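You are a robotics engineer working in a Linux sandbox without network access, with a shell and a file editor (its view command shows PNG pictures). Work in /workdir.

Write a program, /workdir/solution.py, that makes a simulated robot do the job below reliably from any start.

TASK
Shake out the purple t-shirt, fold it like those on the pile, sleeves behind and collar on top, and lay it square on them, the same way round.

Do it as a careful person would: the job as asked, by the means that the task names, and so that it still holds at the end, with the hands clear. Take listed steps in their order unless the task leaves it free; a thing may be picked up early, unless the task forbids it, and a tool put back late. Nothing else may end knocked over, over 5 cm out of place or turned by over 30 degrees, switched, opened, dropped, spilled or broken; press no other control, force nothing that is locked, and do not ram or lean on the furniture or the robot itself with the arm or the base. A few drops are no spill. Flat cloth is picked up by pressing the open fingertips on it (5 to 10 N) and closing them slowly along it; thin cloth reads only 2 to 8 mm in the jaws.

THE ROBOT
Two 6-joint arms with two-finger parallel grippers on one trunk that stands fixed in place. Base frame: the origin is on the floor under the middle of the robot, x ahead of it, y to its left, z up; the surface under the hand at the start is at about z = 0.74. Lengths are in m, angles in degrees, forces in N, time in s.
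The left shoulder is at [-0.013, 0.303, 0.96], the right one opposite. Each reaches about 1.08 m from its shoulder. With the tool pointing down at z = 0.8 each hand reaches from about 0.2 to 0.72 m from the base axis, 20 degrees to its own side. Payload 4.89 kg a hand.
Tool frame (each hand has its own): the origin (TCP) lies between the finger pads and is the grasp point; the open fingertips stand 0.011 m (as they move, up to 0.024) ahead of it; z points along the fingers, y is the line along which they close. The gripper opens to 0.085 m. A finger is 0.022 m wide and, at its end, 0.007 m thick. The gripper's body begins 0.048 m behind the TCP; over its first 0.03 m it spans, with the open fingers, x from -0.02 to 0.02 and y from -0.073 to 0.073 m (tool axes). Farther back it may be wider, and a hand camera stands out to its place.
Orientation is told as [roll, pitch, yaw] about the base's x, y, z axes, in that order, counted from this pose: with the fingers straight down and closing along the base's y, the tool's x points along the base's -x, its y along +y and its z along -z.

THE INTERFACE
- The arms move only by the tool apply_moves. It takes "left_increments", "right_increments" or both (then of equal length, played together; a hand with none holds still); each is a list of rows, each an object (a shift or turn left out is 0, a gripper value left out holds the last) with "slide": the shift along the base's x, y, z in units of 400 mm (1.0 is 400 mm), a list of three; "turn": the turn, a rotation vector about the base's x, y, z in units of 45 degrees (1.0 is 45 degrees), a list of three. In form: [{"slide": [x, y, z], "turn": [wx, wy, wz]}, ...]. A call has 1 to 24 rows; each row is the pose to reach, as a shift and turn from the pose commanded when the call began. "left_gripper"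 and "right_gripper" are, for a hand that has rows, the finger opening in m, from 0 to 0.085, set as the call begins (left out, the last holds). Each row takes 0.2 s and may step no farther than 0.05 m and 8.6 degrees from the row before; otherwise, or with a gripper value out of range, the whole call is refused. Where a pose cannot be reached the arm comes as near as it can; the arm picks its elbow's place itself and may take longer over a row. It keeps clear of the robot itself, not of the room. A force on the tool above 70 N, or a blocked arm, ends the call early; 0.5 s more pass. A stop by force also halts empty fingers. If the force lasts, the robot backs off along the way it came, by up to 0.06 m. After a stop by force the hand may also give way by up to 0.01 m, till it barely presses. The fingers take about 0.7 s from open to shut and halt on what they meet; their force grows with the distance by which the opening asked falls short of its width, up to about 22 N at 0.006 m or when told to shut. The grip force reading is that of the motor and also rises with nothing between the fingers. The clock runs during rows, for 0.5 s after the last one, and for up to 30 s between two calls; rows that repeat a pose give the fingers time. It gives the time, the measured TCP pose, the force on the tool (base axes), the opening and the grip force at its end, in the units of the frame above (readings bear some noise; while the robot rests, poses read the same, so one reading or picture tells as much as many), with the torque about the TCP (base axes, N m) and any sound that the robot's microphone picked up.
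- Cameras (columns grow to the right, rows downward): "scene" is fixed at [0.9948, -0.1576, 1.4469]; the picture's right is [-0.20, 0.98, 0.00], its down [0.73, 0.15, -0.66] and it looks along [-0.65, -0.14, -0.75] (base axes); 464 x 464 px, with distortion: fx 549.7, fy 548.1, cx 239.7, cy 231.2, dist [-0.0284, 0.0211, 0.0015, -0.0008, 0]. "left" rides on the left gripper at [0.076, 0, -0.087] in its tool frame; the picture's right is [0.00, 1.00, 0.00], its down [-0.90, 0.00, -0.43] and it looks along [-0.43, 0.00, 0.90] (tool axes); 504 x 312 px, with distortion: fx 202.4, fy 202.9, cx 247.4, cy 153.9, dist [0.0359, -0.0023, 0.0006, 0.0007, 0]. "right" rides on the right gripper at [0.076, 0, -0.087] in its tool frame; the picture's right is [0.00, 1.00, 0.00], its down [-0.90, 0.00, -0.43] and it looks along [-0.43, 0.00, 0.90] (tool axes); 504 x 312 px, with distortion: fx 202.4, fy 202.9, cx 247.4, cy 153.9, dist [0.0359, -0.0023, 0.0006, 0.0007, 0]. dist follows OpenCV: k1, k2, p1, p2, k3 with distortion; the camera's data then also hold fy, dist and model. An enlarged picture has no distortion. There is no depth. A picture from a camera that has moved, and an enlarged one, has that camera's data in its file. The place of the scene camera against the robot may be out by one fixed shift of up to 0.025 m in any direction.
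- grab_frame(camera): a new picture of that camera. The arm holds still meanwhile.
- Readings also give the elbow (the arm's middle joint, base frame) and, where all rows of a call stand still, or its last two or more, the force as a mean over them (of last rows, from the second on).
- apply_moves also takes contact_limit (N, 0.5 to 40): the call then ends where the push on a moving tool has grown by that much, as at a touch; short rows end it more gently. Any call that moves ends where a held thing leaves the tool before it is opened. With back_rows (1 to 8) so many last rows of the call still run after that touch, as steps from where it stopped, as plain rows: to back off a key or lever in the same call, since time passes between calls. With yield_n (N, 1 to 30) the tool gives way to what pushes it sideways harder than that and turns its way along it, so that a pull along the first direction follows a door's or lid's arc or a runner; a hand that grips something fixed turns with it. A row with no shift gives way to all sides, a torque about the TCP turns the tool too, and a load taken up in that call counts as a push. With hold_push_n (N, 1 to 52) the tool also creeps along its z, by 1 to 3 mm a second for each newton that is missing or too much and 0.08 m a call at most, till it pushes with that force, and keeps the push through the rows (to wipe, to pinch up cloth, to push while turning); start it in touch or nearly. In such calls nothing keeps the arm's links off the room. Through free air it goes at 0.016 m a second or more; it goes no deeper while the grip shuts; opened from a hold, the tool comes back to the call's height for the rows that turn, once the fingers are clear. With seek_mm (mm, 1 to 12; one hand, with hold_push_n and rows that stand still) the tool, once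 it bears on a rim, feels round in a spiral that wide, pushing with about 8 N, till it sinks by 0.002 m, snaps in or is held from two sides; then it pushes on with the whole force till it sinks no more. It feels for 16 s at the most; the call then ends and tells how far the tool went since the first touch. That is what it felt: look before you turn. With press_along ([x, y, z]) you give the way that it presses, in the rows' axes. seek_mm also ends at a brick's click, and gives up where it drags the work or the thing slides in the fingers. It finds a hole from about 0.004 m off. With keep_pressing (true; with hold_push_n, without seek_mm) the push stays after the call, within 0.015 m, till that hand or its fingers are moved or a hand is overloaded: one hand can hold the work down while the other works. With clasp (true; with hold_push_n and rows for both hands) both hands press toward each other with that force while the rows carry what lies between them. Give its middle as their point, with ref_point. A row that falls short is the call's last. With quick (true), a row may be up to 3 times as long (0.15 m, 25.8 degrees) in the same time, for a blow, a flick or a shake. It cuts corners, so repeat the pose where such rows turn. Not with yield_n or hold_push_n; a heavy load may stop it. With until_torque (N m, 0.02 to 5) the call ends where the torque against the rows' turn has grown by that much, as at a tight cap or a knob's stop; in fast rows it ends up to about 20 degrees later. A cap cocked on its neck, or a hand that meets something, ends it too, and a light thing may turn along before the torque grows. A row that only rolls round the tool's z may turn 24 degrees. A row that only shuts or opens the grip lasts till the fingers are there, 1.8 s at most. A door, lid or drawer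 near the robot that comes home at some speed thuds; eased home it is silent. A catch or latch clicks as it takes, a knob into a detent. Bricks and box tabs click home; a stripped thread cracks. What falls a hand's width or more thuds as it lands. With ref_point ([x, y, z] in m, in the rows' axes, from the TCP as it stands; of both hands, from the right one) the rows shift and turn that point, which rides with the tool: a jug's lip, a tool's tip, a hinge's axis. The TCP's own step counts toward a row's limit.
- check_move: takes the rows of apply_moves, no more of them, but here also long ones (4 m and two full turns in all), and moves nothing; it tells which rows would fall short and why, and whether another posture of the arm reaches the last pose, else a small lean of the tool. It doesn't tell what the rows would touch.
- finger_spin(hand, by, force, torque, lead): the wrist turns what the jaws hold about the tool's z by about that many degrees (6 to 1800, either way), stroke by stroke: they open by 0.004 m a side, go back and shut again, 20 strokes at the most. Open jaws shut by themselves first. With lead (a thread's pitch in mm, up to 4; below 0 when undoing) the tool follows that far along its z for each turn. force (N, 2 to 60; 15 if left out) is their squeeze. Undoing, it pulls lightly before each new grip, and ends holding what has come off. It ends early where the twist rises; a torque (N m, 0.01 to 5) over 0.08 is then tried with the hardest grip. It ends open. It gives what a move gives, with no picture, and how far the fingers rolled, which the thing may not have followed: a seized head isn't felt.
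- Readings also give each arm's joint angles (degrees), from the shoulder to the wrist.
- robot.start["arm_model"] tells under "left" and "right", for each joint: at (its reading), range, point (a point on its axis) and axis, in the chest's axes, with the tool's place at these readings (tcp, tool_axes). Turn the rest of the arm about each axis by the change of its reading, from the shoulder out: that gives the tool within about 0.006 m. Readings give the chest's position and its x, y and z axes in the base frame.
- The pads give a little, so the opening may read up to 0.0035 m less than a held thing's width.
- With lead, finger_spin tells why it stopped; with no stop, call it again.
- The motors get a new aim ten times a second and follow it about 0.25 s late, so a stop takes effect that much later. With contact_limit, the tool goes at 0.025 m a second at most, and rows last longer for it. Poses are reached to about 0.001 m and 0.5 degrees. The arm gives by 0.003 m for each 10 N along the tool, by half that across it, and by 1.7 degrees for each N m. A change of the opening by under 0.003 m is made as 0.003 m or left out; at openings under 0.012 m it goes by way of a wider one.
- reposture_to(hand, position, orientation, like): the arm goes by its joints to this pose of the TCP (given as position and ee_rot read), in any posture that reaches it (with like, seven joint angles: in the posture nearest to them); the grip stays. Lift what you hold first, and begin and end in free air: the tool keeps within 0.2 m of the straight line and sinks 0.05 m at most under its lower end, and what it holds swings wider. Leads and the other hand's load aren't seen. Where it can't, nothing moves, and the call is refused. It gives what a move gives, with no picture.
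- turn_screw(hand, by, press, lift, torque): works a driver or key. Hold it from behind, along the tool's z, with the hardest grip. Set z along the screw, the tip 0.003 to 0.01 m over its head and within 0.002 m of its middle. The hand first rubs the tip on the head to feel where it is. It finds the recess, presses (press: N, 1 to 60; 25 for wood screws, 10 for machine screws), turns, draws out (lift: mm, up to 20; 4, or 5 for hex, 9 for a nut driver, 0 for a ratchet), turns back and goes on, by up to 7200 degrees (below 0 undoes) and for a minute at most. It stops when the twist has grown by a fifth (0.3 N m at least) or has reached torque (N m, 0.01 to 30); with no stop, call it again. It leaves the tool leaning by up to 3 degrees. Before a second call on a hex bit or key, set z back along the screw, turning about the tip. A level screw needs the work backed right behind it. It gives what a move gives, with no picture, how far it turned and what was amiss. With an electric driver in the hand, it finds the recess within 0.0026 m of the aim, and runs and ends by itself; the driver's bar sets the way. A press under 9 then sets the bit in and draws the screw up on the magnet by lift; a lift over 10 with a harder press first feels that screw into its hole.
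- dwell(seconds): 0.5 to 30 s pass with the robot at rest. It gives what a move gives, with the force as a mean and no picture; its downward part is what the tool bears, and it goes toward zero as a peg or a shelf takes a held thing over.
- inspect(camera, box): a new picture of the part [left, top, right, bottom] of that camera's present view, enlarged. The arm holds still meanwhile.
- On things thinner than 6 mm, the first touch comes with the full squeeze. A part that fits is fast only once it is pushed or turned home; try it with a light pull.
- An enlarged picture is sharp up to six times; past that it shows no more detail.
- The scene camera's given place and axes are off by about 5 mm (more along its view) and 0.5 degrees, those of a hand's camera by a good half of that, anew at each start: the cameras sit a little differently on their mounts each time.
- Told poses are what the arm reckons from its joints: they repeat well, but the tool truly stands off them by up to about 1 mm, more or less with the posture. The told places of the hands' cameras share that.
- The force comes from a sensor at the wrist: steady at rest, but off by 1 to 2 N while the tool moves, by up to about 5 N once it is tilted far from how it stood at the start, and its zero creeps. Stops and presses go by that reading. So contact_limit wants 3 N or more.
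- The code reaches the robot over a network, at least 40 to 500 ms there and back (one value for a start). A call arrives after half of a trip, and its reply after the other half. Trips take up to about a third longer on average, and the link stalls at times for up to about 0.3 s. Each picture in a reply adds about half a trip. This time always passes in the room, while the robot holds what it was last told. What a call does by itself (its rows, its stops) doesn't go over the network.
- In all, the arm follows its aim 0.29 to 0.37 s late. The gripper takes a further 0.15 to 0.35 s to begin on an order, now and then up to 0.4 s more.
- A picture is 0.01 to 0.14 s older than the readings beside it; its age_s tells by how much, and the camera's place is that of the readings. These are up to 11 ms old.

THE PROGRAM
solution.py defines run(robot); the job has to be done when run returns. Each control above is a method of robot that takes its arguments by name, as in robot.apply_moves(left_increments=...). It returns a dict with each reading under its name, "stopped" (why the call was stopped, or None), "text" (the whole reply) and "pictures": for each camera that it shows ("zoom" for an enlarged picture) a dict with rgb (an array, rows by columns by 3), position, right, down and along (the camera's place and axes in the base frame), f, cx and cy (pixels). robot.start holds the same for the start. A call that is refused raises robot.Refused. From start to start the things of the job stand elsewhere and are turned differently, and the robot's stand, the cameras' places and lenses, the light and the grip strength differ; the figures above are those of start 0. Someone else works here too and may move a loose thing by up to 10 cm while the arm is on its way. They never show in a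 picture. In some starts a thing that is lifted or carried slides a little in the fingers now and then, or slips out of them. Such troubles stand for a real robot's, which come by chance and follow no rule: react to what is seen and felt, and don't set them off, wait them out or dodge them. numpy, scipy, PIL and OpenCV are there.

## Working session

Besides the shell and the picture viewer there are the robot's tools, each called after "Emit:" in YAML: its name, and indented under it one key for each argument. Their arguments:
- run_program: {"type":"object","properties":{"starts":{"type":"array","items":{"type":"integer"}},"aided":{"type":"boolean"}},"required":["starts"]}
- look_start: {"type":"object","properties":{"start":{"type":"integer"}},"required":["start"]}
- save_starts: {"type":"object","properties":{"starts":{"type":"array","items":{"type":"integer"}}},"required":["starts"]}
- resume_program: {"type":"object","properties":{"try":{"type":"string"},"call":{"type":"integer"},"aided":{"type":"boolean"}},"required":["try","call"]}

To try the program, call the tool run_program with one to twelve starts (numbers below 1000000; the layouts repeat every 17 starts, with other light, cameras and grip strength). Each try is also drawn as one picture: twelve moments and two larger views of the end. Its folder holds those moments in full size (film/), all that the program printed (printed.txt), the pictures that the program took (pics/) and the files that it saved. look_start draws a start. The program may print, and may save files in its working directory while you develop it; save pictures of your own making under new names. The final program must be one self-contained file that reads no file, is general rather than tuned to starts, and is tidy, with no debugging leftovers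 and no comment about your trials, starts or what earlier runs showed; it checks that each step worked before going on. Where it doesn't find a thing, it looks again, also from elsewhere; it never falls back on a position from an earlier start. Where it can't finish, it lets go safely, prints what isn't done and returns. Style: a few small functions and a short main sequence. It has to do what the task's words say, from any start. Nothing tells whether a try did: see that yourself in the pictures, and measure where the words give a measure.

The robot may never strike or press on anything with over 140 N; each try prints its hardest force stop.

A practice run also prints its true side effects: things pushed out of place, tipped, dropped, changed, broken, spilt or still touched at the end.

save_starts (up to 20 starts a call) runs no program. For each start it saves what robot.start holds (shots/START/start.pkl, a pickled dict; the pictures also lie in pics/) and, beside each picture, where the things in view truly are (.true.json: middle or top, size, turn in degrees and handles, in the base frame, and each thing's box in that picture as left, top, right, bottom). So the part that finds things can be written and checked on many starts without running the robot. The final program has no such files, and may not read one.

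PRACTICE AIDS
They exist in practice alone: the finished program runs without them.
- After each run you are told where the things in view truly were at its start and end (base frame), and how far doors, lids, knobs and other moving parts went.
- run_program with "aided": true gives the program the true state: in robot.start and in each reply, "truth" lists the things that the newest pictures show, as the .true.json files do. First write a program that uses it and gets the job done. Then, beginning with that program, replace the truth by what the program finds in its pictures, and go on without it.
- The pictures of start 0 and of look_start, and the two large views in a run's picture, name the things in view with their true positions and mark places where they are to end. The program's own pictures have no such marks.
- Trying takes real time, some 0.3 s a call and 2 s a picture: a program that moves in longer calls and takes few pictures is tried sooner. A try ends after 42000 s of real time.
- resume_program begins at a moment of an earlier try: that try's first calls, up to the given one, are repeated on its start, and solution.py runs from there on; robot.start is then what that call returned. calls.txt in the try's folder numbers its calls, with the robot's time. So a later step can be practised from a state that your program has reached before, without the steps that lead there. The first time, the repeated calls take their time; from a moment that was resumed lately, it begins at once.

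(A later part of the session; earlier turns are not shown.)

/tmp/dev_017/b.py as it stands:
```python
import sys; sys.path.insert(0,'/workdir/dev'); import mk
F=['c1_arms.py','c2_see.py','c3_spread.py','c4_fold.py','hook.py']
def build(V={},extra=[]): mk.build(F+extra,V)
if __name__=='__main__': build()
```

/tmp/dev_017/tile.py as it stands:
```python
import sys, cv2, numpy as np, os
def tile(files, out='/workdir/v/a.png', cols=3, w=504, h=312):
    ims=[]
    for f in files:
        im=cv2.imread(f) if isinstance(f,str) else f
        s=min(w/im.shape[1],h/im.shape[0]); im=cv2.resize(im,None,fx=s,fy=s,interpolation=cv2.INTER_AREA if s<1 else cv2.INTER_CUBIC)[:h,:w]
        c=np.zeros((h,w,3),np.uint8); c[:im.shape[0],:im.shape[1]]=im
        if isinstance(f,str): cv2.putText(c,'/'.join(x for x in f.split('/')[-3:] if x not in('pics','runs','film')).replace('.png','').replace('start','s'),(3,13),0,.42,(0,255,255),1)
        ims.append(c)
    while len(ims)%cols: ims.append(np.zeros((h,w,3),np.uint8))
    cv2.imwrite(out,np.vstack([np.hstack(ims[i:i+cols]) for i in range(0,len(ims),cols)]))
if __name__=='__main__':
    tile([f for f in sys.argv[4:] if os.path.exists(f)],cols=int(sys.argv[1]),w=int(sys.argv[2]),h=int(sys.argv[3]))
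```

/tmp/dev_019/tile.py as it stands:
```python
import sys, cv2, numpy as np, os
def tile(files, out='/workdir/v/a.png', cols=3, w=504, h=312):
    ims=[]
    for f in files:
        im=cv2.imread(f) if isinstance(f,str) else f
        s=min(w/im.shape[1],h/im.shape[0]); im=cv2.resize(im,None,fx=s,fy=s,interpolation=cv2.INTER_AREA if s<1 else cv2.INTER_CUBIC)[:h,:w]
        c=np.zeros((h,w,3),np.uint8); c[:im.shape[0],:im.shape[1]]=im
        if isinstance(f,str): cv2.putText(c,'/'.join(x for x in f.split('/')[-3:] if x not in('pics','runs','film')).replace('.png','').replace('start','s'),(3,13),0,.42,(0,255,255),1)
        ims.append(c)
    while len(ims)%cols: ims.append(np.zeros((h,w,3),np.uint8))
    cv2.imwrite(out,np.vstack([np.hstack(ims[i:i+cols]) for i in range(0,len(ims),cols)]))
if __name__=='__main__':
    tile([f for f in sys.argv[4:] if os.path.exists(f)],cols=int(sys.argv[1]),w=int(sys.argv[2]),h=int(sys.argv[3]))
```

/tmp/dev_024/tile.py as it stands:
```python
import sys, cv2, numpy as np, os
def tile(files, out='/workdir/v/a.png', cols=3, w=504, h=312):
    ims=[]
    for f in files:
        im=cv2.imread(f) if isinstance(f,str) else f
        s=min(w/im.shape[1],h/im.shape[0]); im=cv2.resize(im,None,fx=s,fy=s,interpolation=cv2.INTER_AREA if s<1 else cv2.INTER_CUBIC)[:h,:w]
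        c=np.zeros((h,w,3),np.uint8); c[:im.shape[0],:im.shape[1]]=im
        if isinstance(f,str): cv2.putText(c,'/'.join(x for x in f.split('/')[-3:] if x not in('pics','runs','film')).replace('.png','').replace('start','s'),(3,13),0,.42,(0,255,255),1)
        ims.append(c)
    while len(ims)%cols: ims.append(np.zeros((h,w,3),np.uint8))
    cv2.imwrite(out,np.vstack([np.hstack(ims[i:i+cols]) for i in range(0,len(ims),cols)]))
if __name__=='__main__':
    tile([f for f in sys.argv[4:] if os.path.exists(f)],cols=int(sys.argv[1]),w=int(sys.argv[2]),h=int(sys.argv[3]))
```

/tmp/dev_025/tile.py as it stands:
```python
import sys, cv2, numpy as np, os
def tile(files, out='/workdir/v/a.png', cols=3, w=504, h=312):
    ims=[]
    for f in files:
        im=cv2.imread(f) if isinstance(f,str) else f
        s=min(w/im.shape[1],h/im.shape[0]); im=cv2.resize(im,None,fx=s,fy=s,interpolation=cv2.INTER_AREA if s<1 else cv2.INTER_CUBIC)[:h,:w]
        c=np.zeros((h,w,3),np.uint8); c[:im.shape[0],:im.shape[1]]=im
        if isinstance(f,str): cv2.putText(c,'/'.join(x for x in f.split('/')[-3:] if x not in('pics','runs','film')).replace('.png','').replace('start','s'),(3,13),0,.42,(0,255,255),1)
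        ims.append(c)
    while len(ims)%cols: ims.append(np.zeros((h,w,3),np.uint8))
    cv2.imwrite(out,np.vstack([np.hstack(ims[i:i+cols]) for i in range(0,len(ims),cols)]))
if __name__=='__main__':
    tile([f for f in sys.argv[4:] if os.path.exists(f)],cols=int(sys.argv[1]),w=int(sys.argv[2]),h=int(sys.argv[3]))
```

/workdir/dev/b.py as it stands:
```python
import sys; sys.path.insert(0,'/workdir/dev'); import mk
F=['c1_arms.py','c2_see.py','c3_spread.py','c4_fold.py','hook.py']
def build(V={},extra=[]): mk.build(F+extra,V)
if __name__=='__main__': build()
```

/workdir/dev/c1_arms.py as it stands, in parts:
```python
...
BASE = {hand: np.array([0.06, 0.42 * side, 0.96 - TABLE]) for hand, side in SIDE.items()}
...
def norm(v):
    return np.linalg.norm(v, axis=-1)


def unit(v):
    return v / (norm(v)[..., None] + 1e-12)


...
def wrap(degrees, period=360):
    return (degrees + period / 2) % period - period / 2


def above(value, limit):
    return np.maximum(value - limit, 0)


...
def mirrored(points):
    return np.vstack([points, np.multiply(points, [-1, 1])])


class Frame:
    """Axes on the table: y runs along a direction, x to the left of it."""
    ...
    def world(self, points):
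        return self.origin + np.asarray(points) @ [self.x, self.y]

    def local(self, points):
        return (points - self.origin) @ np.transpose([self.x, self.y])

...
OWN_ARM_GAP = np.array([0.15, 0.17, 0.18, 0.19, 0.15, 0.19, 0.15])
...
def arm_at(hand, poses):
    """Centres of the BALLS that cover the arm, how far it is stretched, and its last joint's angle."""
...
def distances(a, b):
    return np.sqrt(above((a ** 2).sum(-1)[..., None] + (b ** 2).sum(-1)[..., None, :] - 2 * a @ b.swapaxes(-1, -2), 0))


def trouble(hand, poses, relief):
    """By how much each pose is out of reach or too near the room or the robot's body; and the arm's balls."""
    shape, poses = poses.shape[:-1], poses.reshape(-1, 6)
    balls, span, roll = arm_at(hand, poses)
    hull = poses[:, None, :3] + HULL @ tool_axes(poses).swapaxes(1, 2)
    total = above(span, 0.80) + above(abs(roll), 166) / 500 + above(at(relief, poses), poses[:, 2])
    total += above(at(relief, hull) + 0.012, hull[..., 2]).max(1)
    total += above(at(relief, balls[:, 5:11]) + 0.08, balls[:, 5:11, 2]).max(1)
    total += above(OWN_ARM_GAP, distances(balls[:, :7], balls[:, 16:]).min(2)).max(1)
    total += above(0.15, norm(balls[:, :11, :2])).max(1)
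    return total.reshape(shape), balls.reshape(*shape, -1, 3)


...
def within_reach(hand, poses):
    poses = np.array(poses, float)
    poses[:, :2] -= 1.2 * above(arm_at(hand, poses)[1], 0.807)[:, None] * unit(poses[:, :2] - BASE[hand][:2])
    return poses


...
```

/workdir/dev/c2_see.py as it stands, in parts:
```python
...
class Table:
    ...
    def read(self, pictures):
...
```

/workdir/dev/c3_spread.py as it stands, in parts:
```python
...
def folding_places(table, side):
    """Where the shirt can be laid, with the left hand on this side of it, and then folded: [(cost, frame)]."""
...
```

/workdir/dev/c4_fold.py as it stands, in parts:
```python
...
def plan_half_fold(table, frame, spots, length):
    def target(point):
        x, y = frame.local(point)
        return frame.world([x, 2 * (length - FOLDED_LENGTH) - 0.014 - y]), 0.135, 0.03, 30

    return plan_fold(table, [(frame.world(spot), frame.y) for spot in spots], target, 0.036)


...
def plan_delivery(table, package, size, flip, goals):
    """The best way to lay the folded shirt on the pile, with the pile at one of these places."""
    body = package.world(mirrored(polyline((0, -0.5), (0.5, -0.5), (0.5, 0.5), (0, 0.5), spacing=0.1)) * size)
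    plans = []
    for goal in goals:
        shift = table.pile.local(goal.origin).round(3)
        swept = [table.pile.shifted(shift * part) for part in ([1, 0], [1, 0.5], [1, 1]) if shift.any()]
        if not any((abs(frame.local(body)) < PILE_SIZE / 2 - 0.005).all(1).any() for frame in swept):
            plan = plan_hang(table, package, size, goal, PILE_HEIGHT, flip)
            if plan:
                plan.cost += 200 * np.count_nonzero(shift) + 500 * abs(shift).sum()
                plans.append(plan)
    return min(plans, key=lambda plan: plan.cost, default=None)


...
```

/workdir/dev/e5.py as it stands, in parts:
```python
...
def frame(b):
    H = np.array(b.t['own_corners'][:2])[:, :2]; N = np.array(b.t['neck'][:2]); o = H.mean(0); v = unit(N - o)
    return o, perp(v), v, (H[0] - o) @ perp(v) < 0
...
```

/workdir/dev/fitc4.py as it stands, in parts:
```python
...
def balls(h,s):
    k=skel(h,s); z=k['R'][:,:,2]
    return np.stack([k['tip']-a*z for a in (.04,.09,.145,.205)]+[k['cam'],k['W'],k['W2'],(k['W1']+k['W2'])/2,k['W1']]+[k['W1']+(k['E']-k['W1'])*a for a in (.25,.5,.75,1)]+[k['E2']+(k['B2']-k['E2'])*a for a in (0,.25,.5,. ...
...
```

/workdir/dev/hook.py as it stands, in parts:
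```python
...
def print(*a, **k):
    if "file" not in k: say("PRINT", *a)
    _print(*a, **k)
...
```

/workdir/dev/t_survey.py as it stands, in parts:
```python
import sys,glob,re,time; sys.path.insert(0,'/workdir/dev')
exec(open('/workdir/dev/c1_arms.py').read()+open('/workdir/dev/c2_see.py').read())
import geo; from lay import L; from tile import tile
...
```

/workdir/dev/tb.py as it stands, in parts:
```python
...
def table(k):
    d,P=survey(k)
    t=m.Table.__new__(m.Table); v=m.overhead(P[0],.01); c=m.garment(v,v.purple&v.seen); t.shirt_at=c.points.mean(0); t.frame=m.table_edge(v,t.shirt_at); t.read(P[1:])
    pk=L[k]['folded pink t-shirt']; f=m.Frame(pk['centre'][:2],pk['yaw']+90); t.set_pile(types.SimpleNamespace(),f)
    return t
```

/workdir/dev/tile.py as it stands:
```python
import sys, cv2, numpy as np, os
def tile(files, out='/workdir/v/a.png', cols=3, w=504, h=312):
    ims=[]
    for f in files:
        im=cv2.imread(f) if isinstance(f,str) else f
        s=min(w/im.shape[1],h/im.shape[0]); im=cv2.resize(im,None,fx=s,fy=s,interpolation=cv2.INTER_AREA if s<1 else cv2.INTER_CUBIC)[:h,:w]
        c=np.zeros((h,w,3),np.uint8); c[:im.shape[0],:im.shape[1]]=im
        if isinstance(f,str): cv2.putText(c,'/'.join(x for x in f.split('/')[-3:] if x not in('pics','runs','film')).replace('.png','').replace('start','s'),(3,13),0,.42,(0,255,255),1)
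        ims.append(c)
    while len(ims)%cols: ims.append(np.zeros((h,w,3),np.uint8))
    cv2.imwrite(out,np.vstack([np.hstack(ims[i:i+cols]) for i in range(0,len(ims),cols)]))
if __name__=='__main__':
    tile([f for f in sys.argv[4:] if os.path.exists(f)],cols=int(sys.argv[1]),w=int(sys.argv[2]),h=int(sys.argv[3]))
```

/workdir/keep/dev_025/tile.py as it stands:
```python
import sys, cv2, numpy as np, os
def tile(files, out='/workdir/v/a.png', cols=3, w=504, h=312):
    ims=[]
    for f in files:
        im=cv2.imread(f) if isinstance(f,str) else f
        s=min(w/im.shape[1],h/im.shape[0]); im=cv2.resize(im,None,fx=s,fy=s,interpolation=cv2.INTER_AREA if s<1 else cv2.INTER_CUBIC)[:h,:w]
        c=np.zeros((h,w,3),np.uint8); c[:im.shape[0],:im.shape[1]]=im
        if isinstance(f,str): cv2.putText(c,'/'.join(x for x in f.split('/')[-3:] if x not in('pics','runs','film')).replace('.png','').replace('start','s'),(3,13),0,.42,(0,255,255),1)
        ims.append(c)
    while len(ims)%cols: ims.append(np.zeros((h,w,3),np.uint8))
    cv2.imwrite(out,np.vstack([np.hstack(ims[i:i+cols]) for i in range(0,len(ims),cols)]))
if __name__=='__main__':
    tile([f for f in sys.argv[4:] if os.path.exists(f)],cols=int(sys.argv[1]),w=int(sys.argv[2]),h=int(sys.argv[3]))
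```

View /workdir/v/a.png

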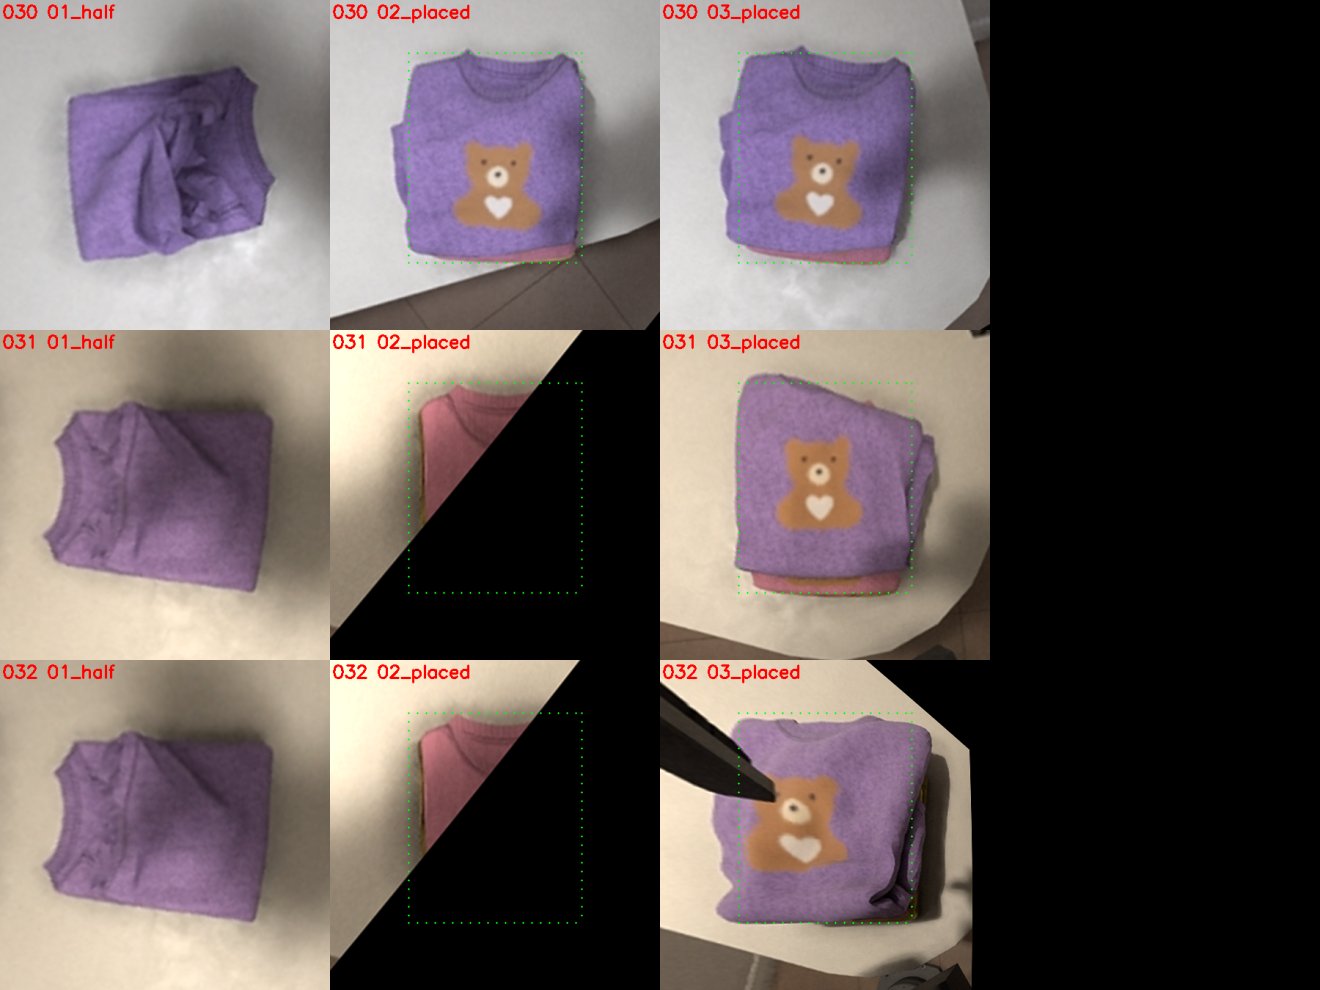

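```bash
cd /workdir; python3 - <<'E'
import re
p='dev/c1_arms.py'; s=open(p).read()
s=s.replace('''def trouble(hand, poses, relief):''','''def cramping(balls):
    """By how much the hand is too near to its own upper arm."""
    return above(OWN_ARM_GAP, distances(balls[:, :7], balls[:, 16:]).min(2)).max(1)


def trouble(hand, poses, relief):''')
s=s.replace('''    total += above(OWN_ARM_GAP, distances(balls[:, :7], balls[:, 16:]).min(2)).max(1)
    total += above(0.15, norm(balls[:, :11, :2])).max(1)''','''    total += above(0.15, norm(balls[:, :11, :2])).max(1) + cramping(balls)''')
s=s.replace('''    poses[:, :2] -= 1.2 * above(arm_at(hand, poses)[1], 0.807)[:, None] * unit(poses[:, :2] - BASE[hand][:2])
''','''    balls, span, _ = arm_at(hand, poses)
    outward = 2 * above(cramping(balls), 0.008) - 1.2 * above(span, 0.807)
    poses[:, :2] += outward[:, None] * unit(poses[:, :2] - BASE[hand][:2])
''')
open(p,'w').write(s)
p='dev/c4_fold.py'; s=open(p).read()
s=s.replace("plan.cost += 200 * np.count_nonzero(shift) + 500 * abs(shift).sum()","plan.cost += 100 * np.count_nonzero(shift) + 300 * abs(shift).sum()")
open(p,'w').write(s)
E
python3 dev/b.py; cat dev/tb.py; export OMP_NUM_THREADS=1; (timeout 560 python3 dev/t_hang.py 0 2 4 6 1 > /tmp/h1.txt 2>&1 &  timeout 560 python3 dev/t_hang.py 8 9 11 3 5 > /tmp/h2.txt 2>&1; wait); cat /tmp/h1.txt /tmp/h2.txt
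```

```text
[]
"""load the current build and a surveyed table of layout k (cached)"""
import sys, os, glob, pickle, time, numpy as np, importlib.util
sys.path.insert(0,'/workdir/dev'); import geo; from lay import L; from surv import survey
os.makedirs('/tmp/mock/tb',exist_ok=True); os.chdir('/tmp/mock/tb')
src=open('/workdir/solution.py').read(); src=src[:src.index('_log = open')]
import types; m=types.ModuleType('m'); exec(src,m.__dict__)
def table(k):
    d,P=survey(k)
    t=m.Table.__new__(m.Table); v=m.overhead(P[0],.01); c=m.garment(v,v.purple&v.seen); t.shirt_at=c.points.mean(0); t.frame=m.table_edge(v,t.shirt_at); t.read(P[1:])
    pk=L[k]['folded pink t-shirt']; f=m.Frame(pk['centre'][:2],pk['yaw']+90); t.set_pile(types.SimpleNamespace(),f)
    return t
0 pile [-0.41  0.25] goals [[0, 0], [0, -3], [0, -6], [0, -9], [0, -12], [0, -15], [6, 0], [6, -3], [6, -6], [6, -9], [6, -12], [6, -15], [12, 0], [12, -3], [12, -6], [12, -9], [12, -12], [12, -15], [12, -18]] 2.2
   1 package [0.06 0.27] 34 STOP (819, [('l', 0, 22, 31, 31), ('r', 0, 0, 30, 7)]) (array([0.05, 0.13]), -106) (651, [('l', 0, 15, 58, 31), ('r', 0, 52, 52, 16)]) (array([ 0.12, -0.18]), [('r', 4), ('r', 4), ('r', 4), ('r', 4)]) 71.6 s
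   -1 package [-0.18  0.24] -146 STOP (866, [('r', 0, 0, 23, 22), ('l', 0, 22, 67, 45)]) (array([0.08, 0.14]), -76) (544, [('l', 0, 7, 60, 30), ('r', 0, 22, 23, 23)]) (array([ 0.12, -0.18]), [('r', 4), ('r', 4), ('r', 4), ('r', 4)]) 82.6 s
2 pile [-0.39  0.23] goals [[0, 0], [0, -3], [0, -6], [0, -9], [0, -12], [6, 0], [6, -3], [6, -6], [6, -9], [6, -12], [12, 0], [12, -3], [12, -6], [12, -9], [12, -12]] 1.7
   1 package [0.09 0.32] 34 STOP (672, [('l', 0, 22, 38, 38), ('r', 0, 15, 23, 23)]) (array([0.06, 0.14]), -86) (460, [('l', 0, 7, 37, 31), ('r', 0, 29, 29, 0)]) (array([ 0.12, -0.12]), [('r', 4), ('r', 4), ('l', 16), ('r', 4)]) 46.3 s
   -1 package [-0.13  0.27] -126 (606, [('r', 0, 0, 15, 7), ('l', 0, 37, 53, 40)]) (array([ 0.  , -0.12]), [('r', 4), ('r', 54)]) 2.2 s
4 pile [-0.37  0.23] goals [[0, 0], [0, -3], [0, -6], [0, -9], [6, 0], [6, -3], [6, -6], [6, -9], [6, -12], [12, 0], [12, -3], [12, -6], [12, -9]] 1.7
   1 package [0.13 0.18] 55 STOP (824, [('l', 0, 7, 31, 31), ('r', 0, 22, 23, 15)]) (array([0.1 , 0.13]), -85) (610, [('l', 0, 7, 61, 23), ('r', 0, 30, 30, 16)]) (array([ 0.06, -0.12]), [('r', 2), ('r', 2), ('r', 57), ('r', 2)]) 53.9 s
   -1 package [-0.12  0.24] -135 STOP (851, [('r', 0, 0, 30, 30), ('l', 0, 37, 48, 42)]) (array([0.01, 0.11]), 55) (522, [('l', 0, 0, 57, 23), ('r', 0, 30, 30, 30)]) (array([ 0.12, -0.09]), [('r', 2), ('r', 2), ('r', 32), ('r', 2)]) 40.5 s
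6 pile [-0.41  0.19] goals [[0, 0], [0, -3], [6, 0], [6, -3], [6, -6], [12, 0], [12, -3], [12, -6]] 0.9
   1 package [0.08 0.3 ] 45 STOP (436, [('l', 0, 7, 33, 33), ('r', 0, 15, 33, 29)]) (array([-0.03,  0.14]), -105) (310, [('l', 0, 0, 37, 31), ('r', 0, 30, 30, 7)]) (array([ 0.06, -0.  ]), [('r', 2), ('r', 2)]) 33.7 s
   -1 package [-0.17  0.33] -145 (366, [('r', 0, 0, 16, 7), ('l', 0, 37, 45, 43)]) (array([0., 0.]), []) 0.8 s
1 pile [-0.4   0.25] goals [[0, 0], [0, -3], [0, -6], [0, -9], [0, -12], [0, -15], [6, 0], [6, -3], [6, -6], [6, -9], [6, -12], [6, -15], [6, -18], [12, 0], [12, -3], [12, -6], [12, -9], [12, -12], [12, -15], [12, -18]] 2.4
   1 package [-0.07  0.37] -1 STOP (236, [('l', 0, 0, 29, 29), ('r', 0, 7, 40, 40)]) (array([-0.16,  0.2 ]), 89) (137, [('l', 0, 7, 37, 33), ('r', 0, 22, 30, 30)]) (array([0., 0.]), []) 41.7 s
   -1 package [-0.04  0.15] 179 (64, [('r', 0, 0, 33, 33), ('l', 0, 7, 37, 37)]) (array([0., 0.]), []) 3.7 s
8 pile [-0.37  0.21] goals [[0, 0], [0, -3], [6, 0], [6, -3], [6, -6], [12, 0], [12, -3], [12, -6]] 1.2
   1 package [0.07 0.28] 34 STOP (493, [('l', 0, 15, 37, 37), ('r', 0, 0, 30, 16)]) (array([0.03, 0.13]), -106) (359, [('l', 0, 7, 37, 27), ('r', 0, 37, 37, 21)]) (array([ 0.12, -0.  ]), [('r', 2), ('r', 2)]) 36.2 s
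   -1 package [-0.13  0.22] -136 (491, [('r', 0, 0, 27, 27), ('l', 0, 37, 64, 31)]) (array([0., 0.]), []) 0.9 s
9 pile [-0.35  0.25] goals [[0, 0], [0, -3], [0, -6], [0, -9], [6, 0], [6, -3], [6, -6], [6, -9], [6, -12], [12, 0], [12, -3], [12, -6], [12, -9], [12, -12]] 1.9
   1 package [0.1  0.27] 45 STOP (662, [('l', 0, 15, 31, 31), ('r', 0, 15, 30, 15)]) (array([0.1 , 0.14]), -95) (472, [('l', 0, 7, 37, 31), ('r', 0, 37, 37, 10)]) (array([ 0.12, -0.09]), [('r', 2), ('r', 2), ('r', 23), ('r', 2)]) 61.8 s
   -1 package [-0.11  0.3 ] -135 (534, [('r', 0, 0, 16, 7), ('l', 0, 37, 57, 27)]) (array([ 0.  , -0.09]), [('r', 2), ('r', 58)]) 1.8 s
11 pile [-0.4   0.23] goals [[0, 0], [0, -3], [0, -6], [0, -9], [0, -12], [6, 0], [6, -3], [6, -6], [6, -9], [6, -12], [12, 0], [12, -3], [12, -6], [12, -9], [12, -12], [12, -15]] 1.8
   1 package [0.06 0.29] 35 STOP (517, [('l', 0, 15, 31, 31), ('r', 0, 0, 37, 30)]) (array([-0.02,  0.13]), -105) (390, [('l', 0, 0, 48, 31), ('r', 0, 29, 31, 10)]) (array([ 0.  , -0.12]), [('r', 2), ('r', 11)]) 58.7 s
   -1 package [-0.15  0.28] -125 (364, [('r', 0, 0, 23, 23), ('l', 0, 30, 48, 42)]) (array([ 0.  , -0.12]), [('r', 2), ('r', 11)]) 1.0 s
3 pile [-0.38  0.21] goals [[0, 0], [0, -3], [0, -6], [0, -9], [0, -12], [6, 0], [6, -3], [6, -6], [6, -9], [6, -12], [6, -15], [12, 0], [12, -3], [12, -6], [12, -9], [12, -12], [12, -15], [12, -18]] 1.2
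   1 package [-0.09  0.36] -11 STOP (216, [('l', 0, 0, 30, 30), ('r', 0, 7, 45, 45)]) (array([-0.08,  0.11]), 99) (115, [('l', 0, 7, 31, 31), ('r', 0, 22, 27, 27)]) (array([0., 0.]), []) 38.7 s
   -1 package [-0.05  0.15] 169 (43, [('r', 0, 0, 30, 30), ('l', 0, 7, 33, 33)]) (array([0., 0.]), []) 3.7 s
5 pile [-0.4   0.19] goals [[0, 0], [0, -3], [0, -6], [0, -9], [6, 0], [6, -3], [6, -6], [12, 0], [12, -3]] 1.0
   1 package [-0.08  0.37] 0 STOP (192, [('l', 0, 0, 30, 30), ('r', 0, 7, 38, 38)]) (array([-0.03,  0.16]), 100) (111, [('l', 0, 0, 30, 30), ('r', 0, 30, 40, 40)]) (array([0., 0.]), []) 29.7 s
   -1 package [-0.04  0.14] 180 (34, [('r', 0, 0, 30, 30), ('l', 0, 7, 30, 30)]) (array([0., 0.]), []) 3.5 s
```

```bash
cd /workdir; cat > dev/t_half.py <<'E'
from tb import *
for k in map(int,sys.argv[1:]):
    t=table(k)
    for side in (1,-1):
        out=[]
        for c,f in sorted(m.folding_places(t,side),key=lambda o:o[0])[:4]:
            r=[]
            for drift in ([0,-.015],[.015,-.03],[-.015,-.03],[.015,0],[-.015,0]):
                p=m.plan_half_fold(t,m.Frame(f.world(drift),f.angle),m.mirrored([[.072,.012]]),.43)
                r.append('-' if not p else '/'.join(f"{pin.askew}>{p.paths[h][-1,5]-p.paths[h][0,5]:.0f}" for h,pin in p.pinches.items() if pin.askew) or 'ok')
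            print(k,side,round(c),t.frame.local(f.origin).round(2),round(m.wrap(f.angle-t.frame.angle)),r,flush=True)
E
export OMP_NUM_THREADS=1; (timeout 560 python3 dev/t_half.py 0 2 4 6 12 13 > /tmp/h1.txt 2>&1 &  timeout 560 python3 dev/t_half.py 8 9 11 14 16 1 > /tmp/h2.txt 2>&1; wait); cat /tmp/h1.txt /tmp/h2.txt
```

```text
0 1 215 [-0.26  0.22] 80 ['ok', 'ok', 'ok', 'ok', 'ok']
0 1 256 [-0.27  0.25] 90 ['-20>40', 'ok', '-40>40', 'ok', 'ok']
0 1 338 [-0.22  0.25] 100 ['ok', 'ok', 'ok', 'ok', 'ok']
0 1 434 [-0.19  0.06] 60 ['ok', 'ok', 'ok', 'ok', 'ok']
0 -1 327 [0.14 0.29] -100 ['20>-40', '40>-80', '40>-80', 'ok', 'ok']
0 -1 452 [0.17 0.26] -90 ['-40>80/40>-80', '-40>0/40>0', '-40>0/40>0', '-20>40/20>-40', '-20>40/20>-40']
0 -1 811 [0.2  0.19] -80 ['65>-130/20>-40', '-', '-', '65>-130/20>-40', '40>-80']
0 -1 876 [0.16 0.29] -110 ['65>0', '-', '65>0', '-', '65>-130']
2 1 223 [-0.22  0.27] 80 ['ok', 'ok', 'ok', 'ok', 'ok']
2 1 285 [-0.25  0.29] 90 ['-20>40', '-40>80', '-40>80', '-20>40', '-20>40']
2 1 337 [-0.22  0.29] 100 ['-20>40', '-40>80', '-40>80', '-20>40', 'ok']
2 1 356 [-0.17  0.1 ] 60 ['ok', 'ok', 'ok', 'ok', 'ok']
2 -1 373 [0.18 0.22] -80 ['-20>40/20>-40', '-20>40/40>-80', '-40>80/20>-40', '20>-40', 'ok']
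2 -1 394 [0.18 0.26] -90 ['65>-130', '65>-130', '65>0', '40>-80', '40>-80']
2 -1 427 [0.14 0.33] -110 ['40>-80', '40>-80', '65>-130', '20>-40', '40>-80']
2 -1 838 [0.14 0.33] -120 ['65>-130', '-', '-', '40>-80', '65>-130']
4 1 418 [-0.18  0.24] 100 ['ok', 'ok', '-40>80', 'ok', 'ok']
4 1 431 [-0.22  0.22] 90 ['ok', '-', '-20>40/20>-40', 'ok', 'ok']
4 1 465 [-0.16  0.05] 60 ['ok', 'ok', 'ok', 'ok', 'ok']
4 1 619 [-0.21  0.15] 70 ['ok', '-', '-', 'ok', 'ok']
4 -1 387 [0.2  0.24] -90 ['-20>40/20>-40', '-20>40/40>-80', '-20>40/40>-80', '20>-40', '-20>40']
4 -1 560 [0.2  0.28] -100 ['40>0', '-', '65>0', '40>-80', '40>-80']
4 -1 947 [0.23 0.16] -80 ['-', '-', '-', '-', '65>-130']
4 -1 973 [0.2  0.28] -110 ['65>0', '-', '-', '-', '65>-130']
6 1 150 [-0.24  0.3 ] 90 ['ok', 'ok', 'ok', 'ok', 'ok']
6 1 162 [-0.24  0.27] 80 ['ok', 'ok', 'ok', 'ok', 'ok']
6 1 175 [-0.21  0.23] 70 ['ok', 'ok', 'ok', 'ok', 'ok']
6 1 189 [-0.22  0.33] 100 ['-20>40', 'ok', '-20>40', 'ok', 'ok']
6 -1 259 [0.15 0.38] -100 ['ok', '20>-40', '20>-40', 'ok', 'ok']
6 -1 281 [0.12 0.37] -120 ['20>-40', '20>-40', '40>-80', 'ok', 'ok']
6 -1 281 [0.18 0.21] -80 ['40>-80', '-40>80/20>-40', '-40>80', 'ok', 'ok']
6 -1 285 [0.14 0.37] -110 ['20>-40', '20>-40', '40>-80', 'ok', 'ok']
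12 1 240 [-0.23  0.3 ] 100 ['-20>40', '-20>40', '-20>40', 'ok', 'ok']
12 1 340 [-0.25  0.25] 90 ['20>-40', '40>-80', 'ok', '-', 'ok']
12 1 342 [-0.2   0.09] 60 ['ok', 'ok', 'ok', 'ok', 'ok']
12 1 363 [-0.21  0.3 ] 110 ['-20>40', '-20>40', '-40>80', 'ok', 'ok']
12 -1 347 [0.14 0.31] -110 ['40>-80', '40>-80', '65>-130', 'ok', '20>-40']
12 -1 384 [0.13 0.32] -120 ['40>-80', '40>-80', '65>-130', '20>-40', '40>-80']
12 -1 391 [0.18 0.22] -80 ['-40>80/40>-80', '-65>130/65>-130', '-40>80/40>-80', '40>-80', '20>-40']
12 -1 399 [0.16 0.27] -100 ['65>-130', '65>-130', '65>0', '20>-40', '40>-80']
13 1 282 [-0.24  0.22] 80 ['ok', 'ok', 'ok', 'ok', 'ok']
13 1 321 [-0.23  0.27] 90 ['-20>40', '-20>40/20>-40', '-40>80', 'ok', 'ok']
13 1 391 [-0.21  0.29] 100 ['-20>40', '-40>80', '-40>80', 'ok', '-20>40']
13 1 521 [-0.2  0.1] 60 ['ok', 'ok', '-', 'ok', 'ok']
13 -1 533 [0.19 0.27] -90 ['40>0', '-', '65>-130', '40>-80', '40>-80']
13 -1 640 [0.19 0.21] -80 ['-', '-', '-', '-20>40/20>-40', '-40>80']
13 -1 844 [0.15 0.31] -110 ['65>-130', '-', '-', '65>-130', '65>-130']
13 -1 891 [0.14 0.32] -120 ['-', '-', '-', '65>-130', '65>0']
8 1 305 [-0.24  0.23] 80 ['20>-40', 'ok', '20>-40', '20>-40', 'ok']
8 1 352 [-0.24  0.3 ] 90 ['-40>80', '-40>40', 'ok', '-20>40', '-20>40']
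8 1 432 [-0.26  0.19] 70 ['ok', 'ok', 'ok', 'ok', 'ok']
8 1 515 [-0.19  0.1 ] 60 ['ok', 'ok', '-', 'ok', 'ok']
8 -1 617 [0.19 0.22] -90 ['-', '-', '-', '-20>40', '-40>80']
8 -1 655 [0.18 0.32] -100 ['-', '-', '-', '40>0', '40>-80']
8 -1 676 [0.16 0.31] -110 ['65>-130', '-', '-', '65>-130', '65>-130']
8 -1 876 [0.15 0.32] -120 ['-', '-', '-', '65>-130', '65>0']
9 1 259 [-0.22  0.27] 90 ['-20>40', '-20>40', '-20>40', '20>-40', 'ok']
9 1 345 [-0.14  0.1 ] 60 ['ok', 'ok', 'ok', 'ok', 'ok']
9 1 427 [-0.17  0.3 ] 110 ['-20>40', '-40>80', '-40>80', 'ok', 'ok']
9 1 482 [-0.22  0.3 ] 100 ['-40>80', '-65>130', '-65>65', '-20>40', '-20>40']
9 -1 370 [0.21 0.3 ] -90 ['40>-80', '40>0', '40>-80', '20>-40', '20>-40']
9 -1 544 [0.18 0.33] -110 ['65>-130', '-', '65>0', '40>-80', '40>-80']
9 -1 575 [0.21 0.2 ] -80 ['-40>80', '-', '-', '-20>40', '40>-80']
9 -1 587 [0.21 0.3 ] -100 ['65>-130', '-', '-', '40>-80', '40>-80']
11 1 186 [-0.26  0.24] 80 ['ok', 'ok', '-20>40', 'ok', 'ok']
11 1 197 [-0.22  0.18] 70 ['ok', 'ok', 'ok', 'ok', 'ok']
11 1 251 [-0.27  0.27] 90 ['-40>80', '-65>130', '-65>130', 'ok', '-20>40']
11 1 308 [-0.24  0.29] 100 ['-40>80', '-65>130', '-40>80', 'ok', '-20>40']
11 -1 310 [0.16 0.22] -80 ['-20>40/20>-40', '-40>80/40>-80', '-40>80', 'ok', 'ok']
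11 -1 322 [0.14 0.29] -100 ['40>-80', '65>-130', '65>-130', 'ok', '20>-40']
11 -1 357 [0.13 0.33] -110 ['40>-80', '40>-80', '65>-130', '20>-40', '20>-40']
11 -1 368 [0.17 0.26] -90 ['40>-80', '-40>80/65>-130', '-40>80/65>-130', '40>-80', '40>-80']
14 1 202 [-0.21  0.27] 80 ['ok', 'ok', 'ok', 'ok', 'ok']
14 1 205 [-0.22  0.28] 90 ['-20>40', '-20>40', '-40>80', 'ok', 'ok']
14 1 309 [-0.21  0.29] 100 ['-40>80', '-40>80', '-40>80', '-20>40', '-20>40']
14 1 332 [-0.16  0.1 ] 60 ['ok', 'ok', 'ok', 'ok', 'ok']
14 -1 315 [0.17 0.34] -100 ['20>-40', '20>-40', '40>-80', 'ok', 'ok']
14 -1 340 [0.19 0.25] -90 ['65>-130', '65>-130', '65>-130', '40>-80', '40>-80']
14 -1 351 [0.19 0.2 ] -80 ['-20>40/20>-40', '-40>80/40>-80', '-40>80/20>-40', '20>-40', 'ok']
14 -1 374 [0.16 0.33] -110 ['40>-80', '40>-80', '65>-130', '20>-40', '20>-40']
16 1 124 [-0.21  0.26] 90 ['ok', 'ok', 'ok', 'ok', 'ok']
16 1 137 [-0.21  0.3 ] 100 ['ok', 'ok', 'ok', 'ok', 'ok']
16 1 228 [-0.2   0.13] 60 ['ok', 'ok', 'ok', 'ok', 'ok']
16 1 261 [-0.2  0.2] 80 ['ok', 'ok', '-', 'ok', 'ok']
16 -1 217 [0.2  0.34] -100 ['ok', '20>-40/20>-40', '20>-40/20>-40', 'ok', 'ok']
16 -1 224 [0.18 0.35] -110 ['-', '20>-40/20>-40', '20>-40/40>-80', 'ok', 'ok']
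16 -1 226 [0.22 0.25] -90 ['ok', '20>-40/40>-80', '20>-40/40>-80', 'ok', 'ok']
16 -1 239 [0.15 0.36] -120 ['20>-40', '20>-40', '20>-40', 'ok', 'ok']
1 1 101 [-0.07  0.05] 0 ['ok', 'ok', 'ok', 'ok', 'ok']
1 1 110 [-0.04  0.08] -10 ['ok', 'ok', 'ok', 'ok', 'ok']
1 1 145 [-0.15  0.05] 10 ['ok', 'ok', 'ok', 'ok', 'ok']
1 1 178 [0.06 0.1 ] -20 ['ok', 'ok', 'ok', 'ok', 'ok']
1 -1 124 [-0.04  0.47] -180 ['ok', '-20>40', '-20>40', 'ok', 'ok']
1 -1 144 [-0.12  0.47] 160 ['-20>40', '20>-40', '-40>80', '-20>40', '-20>40']
1 -1 152 [-0.11  0.48] 170 ['20>-40', '20>-40', '20>-40', '20>-40', '20>-40']
1 -1 401 [-0.17  0.45] 150 ['-', '-', '-', '-20>40', '-20>40']
```

```bash
cd /workdir; cat runs/029_start53/printed.txt | head -30; ls runs/029_start53; for d in runs/029_*; do echo $d $(grep -i -E "side effect|pushed|out of place|hardest" $d/printed.txt | head -3); done; cat dev/vs.py | head -30; grep -n "def " dev/geo.py
```

```text
Starting over: the shirt on the pile is not showing its front
Not done: cap
calls.txt
film
film.png
log.txt
pics
poses.txt
printed.txt
solution.py
v01_.png
v02_.png
v03_draw.png
v04_tips.png
v05_hem.png
v06_tips.png
v07_tips.png
v08_draw.png
v09_tips.png
v10_tips.png
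v11_hem.png
v12_hem.png
v13_side.png
v14_side.png
v15_half.png
v16_placed.png
v17_placed.png
v18_draw.png
v19_tips.png
w15_half.png
w16_placed.png
w17_placed.png
runs/029_start108
runs/029_start48
runs/029_start50
runs/029_start51
runs/029_start53
runs/029_start54
runs/029_start56
runs/029_start59
runs/029_start60
runs/029_start62
runs/029_start64
runs/029_start66
import sys,glob; sys.path.insert(0,'/workdir/dev')
from tile import *
run=sys.argv[1]; cols=int(sys.argv[2]); w=int(sys.argv[3]); rows=[]; skip=int(sys.argv[4])
for s in sys.argv[5:]:
    fs=sorted(glob.glob(f'/workdir/runs/{run}_start{s}/**/v[0-9]*.png',recursive=True))[skip:][-cols:] if skip<0 else sorted(glob.glob(f'/workdir/runs/{run}_start{s}/**/v[0-9]*.png',recursive=True))[skip:skip+cols]
    for f in fs:
        im=cv2.imread(f); im=np.clip(im*(200/max(60,np.percentile(im,90))),0,255).astype(np.uint8); cv2.putText(im,s+' '+os.path.basename(f)[1:-4],(3,18),0,.65,(0,0,255),2); rows.append(im)
    rows+=[np.zeros((w,w,3),np.uint8)]*(-len(fs)%cols)
tile(rows,cols=cols,w=w,h=w)
2:def load(path):
8:def project(p, P):
17:def ortho(p, x0, x1, y0, y1, res=.002, z=.74):
21:def stretch(side, tcp, zt):
```

```bash
cd /workdir; python3 - <<'E'
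import sys,glob; sys.path.insert(0,'dev')
from tile import *
ims=[]
for d in sorted(glob.glob('runs/029_*')):
    f=sorted(glob.glob(d+'/film/*'))[-1]; im=cv2.imread(f); cv2.putText(im,d[9:],(3,44),0,1,(0,0,255),2); ims.append(im)
print(sorted(glob.glob(d+'/film/*')), im.shape)
tile(ims,cols=4,w=460,h=400)
E
```

```text
['runs/029_start66/film/00_0s.png', 'runs/029_start66/film/01_45s.png', 'runs/029_start66/film/02_71s.png', 'runs/029_start66/film/03_95s.png', 'runs/029_start66/film/04_130s.png', 'runs/029_start66/film/05_167s.png', 'runs/029_start66/film/06_202s.png', 'runs/029_start66/film/07_258s.png', 'runs/029_start66/film/08_326s.png', 'runs/029_start66/film/09_411s.png', 'runs/029_start66/film/10_516s.png', 'runs/029_start66/film/11_620s.png'] (400, 640, 3)
```

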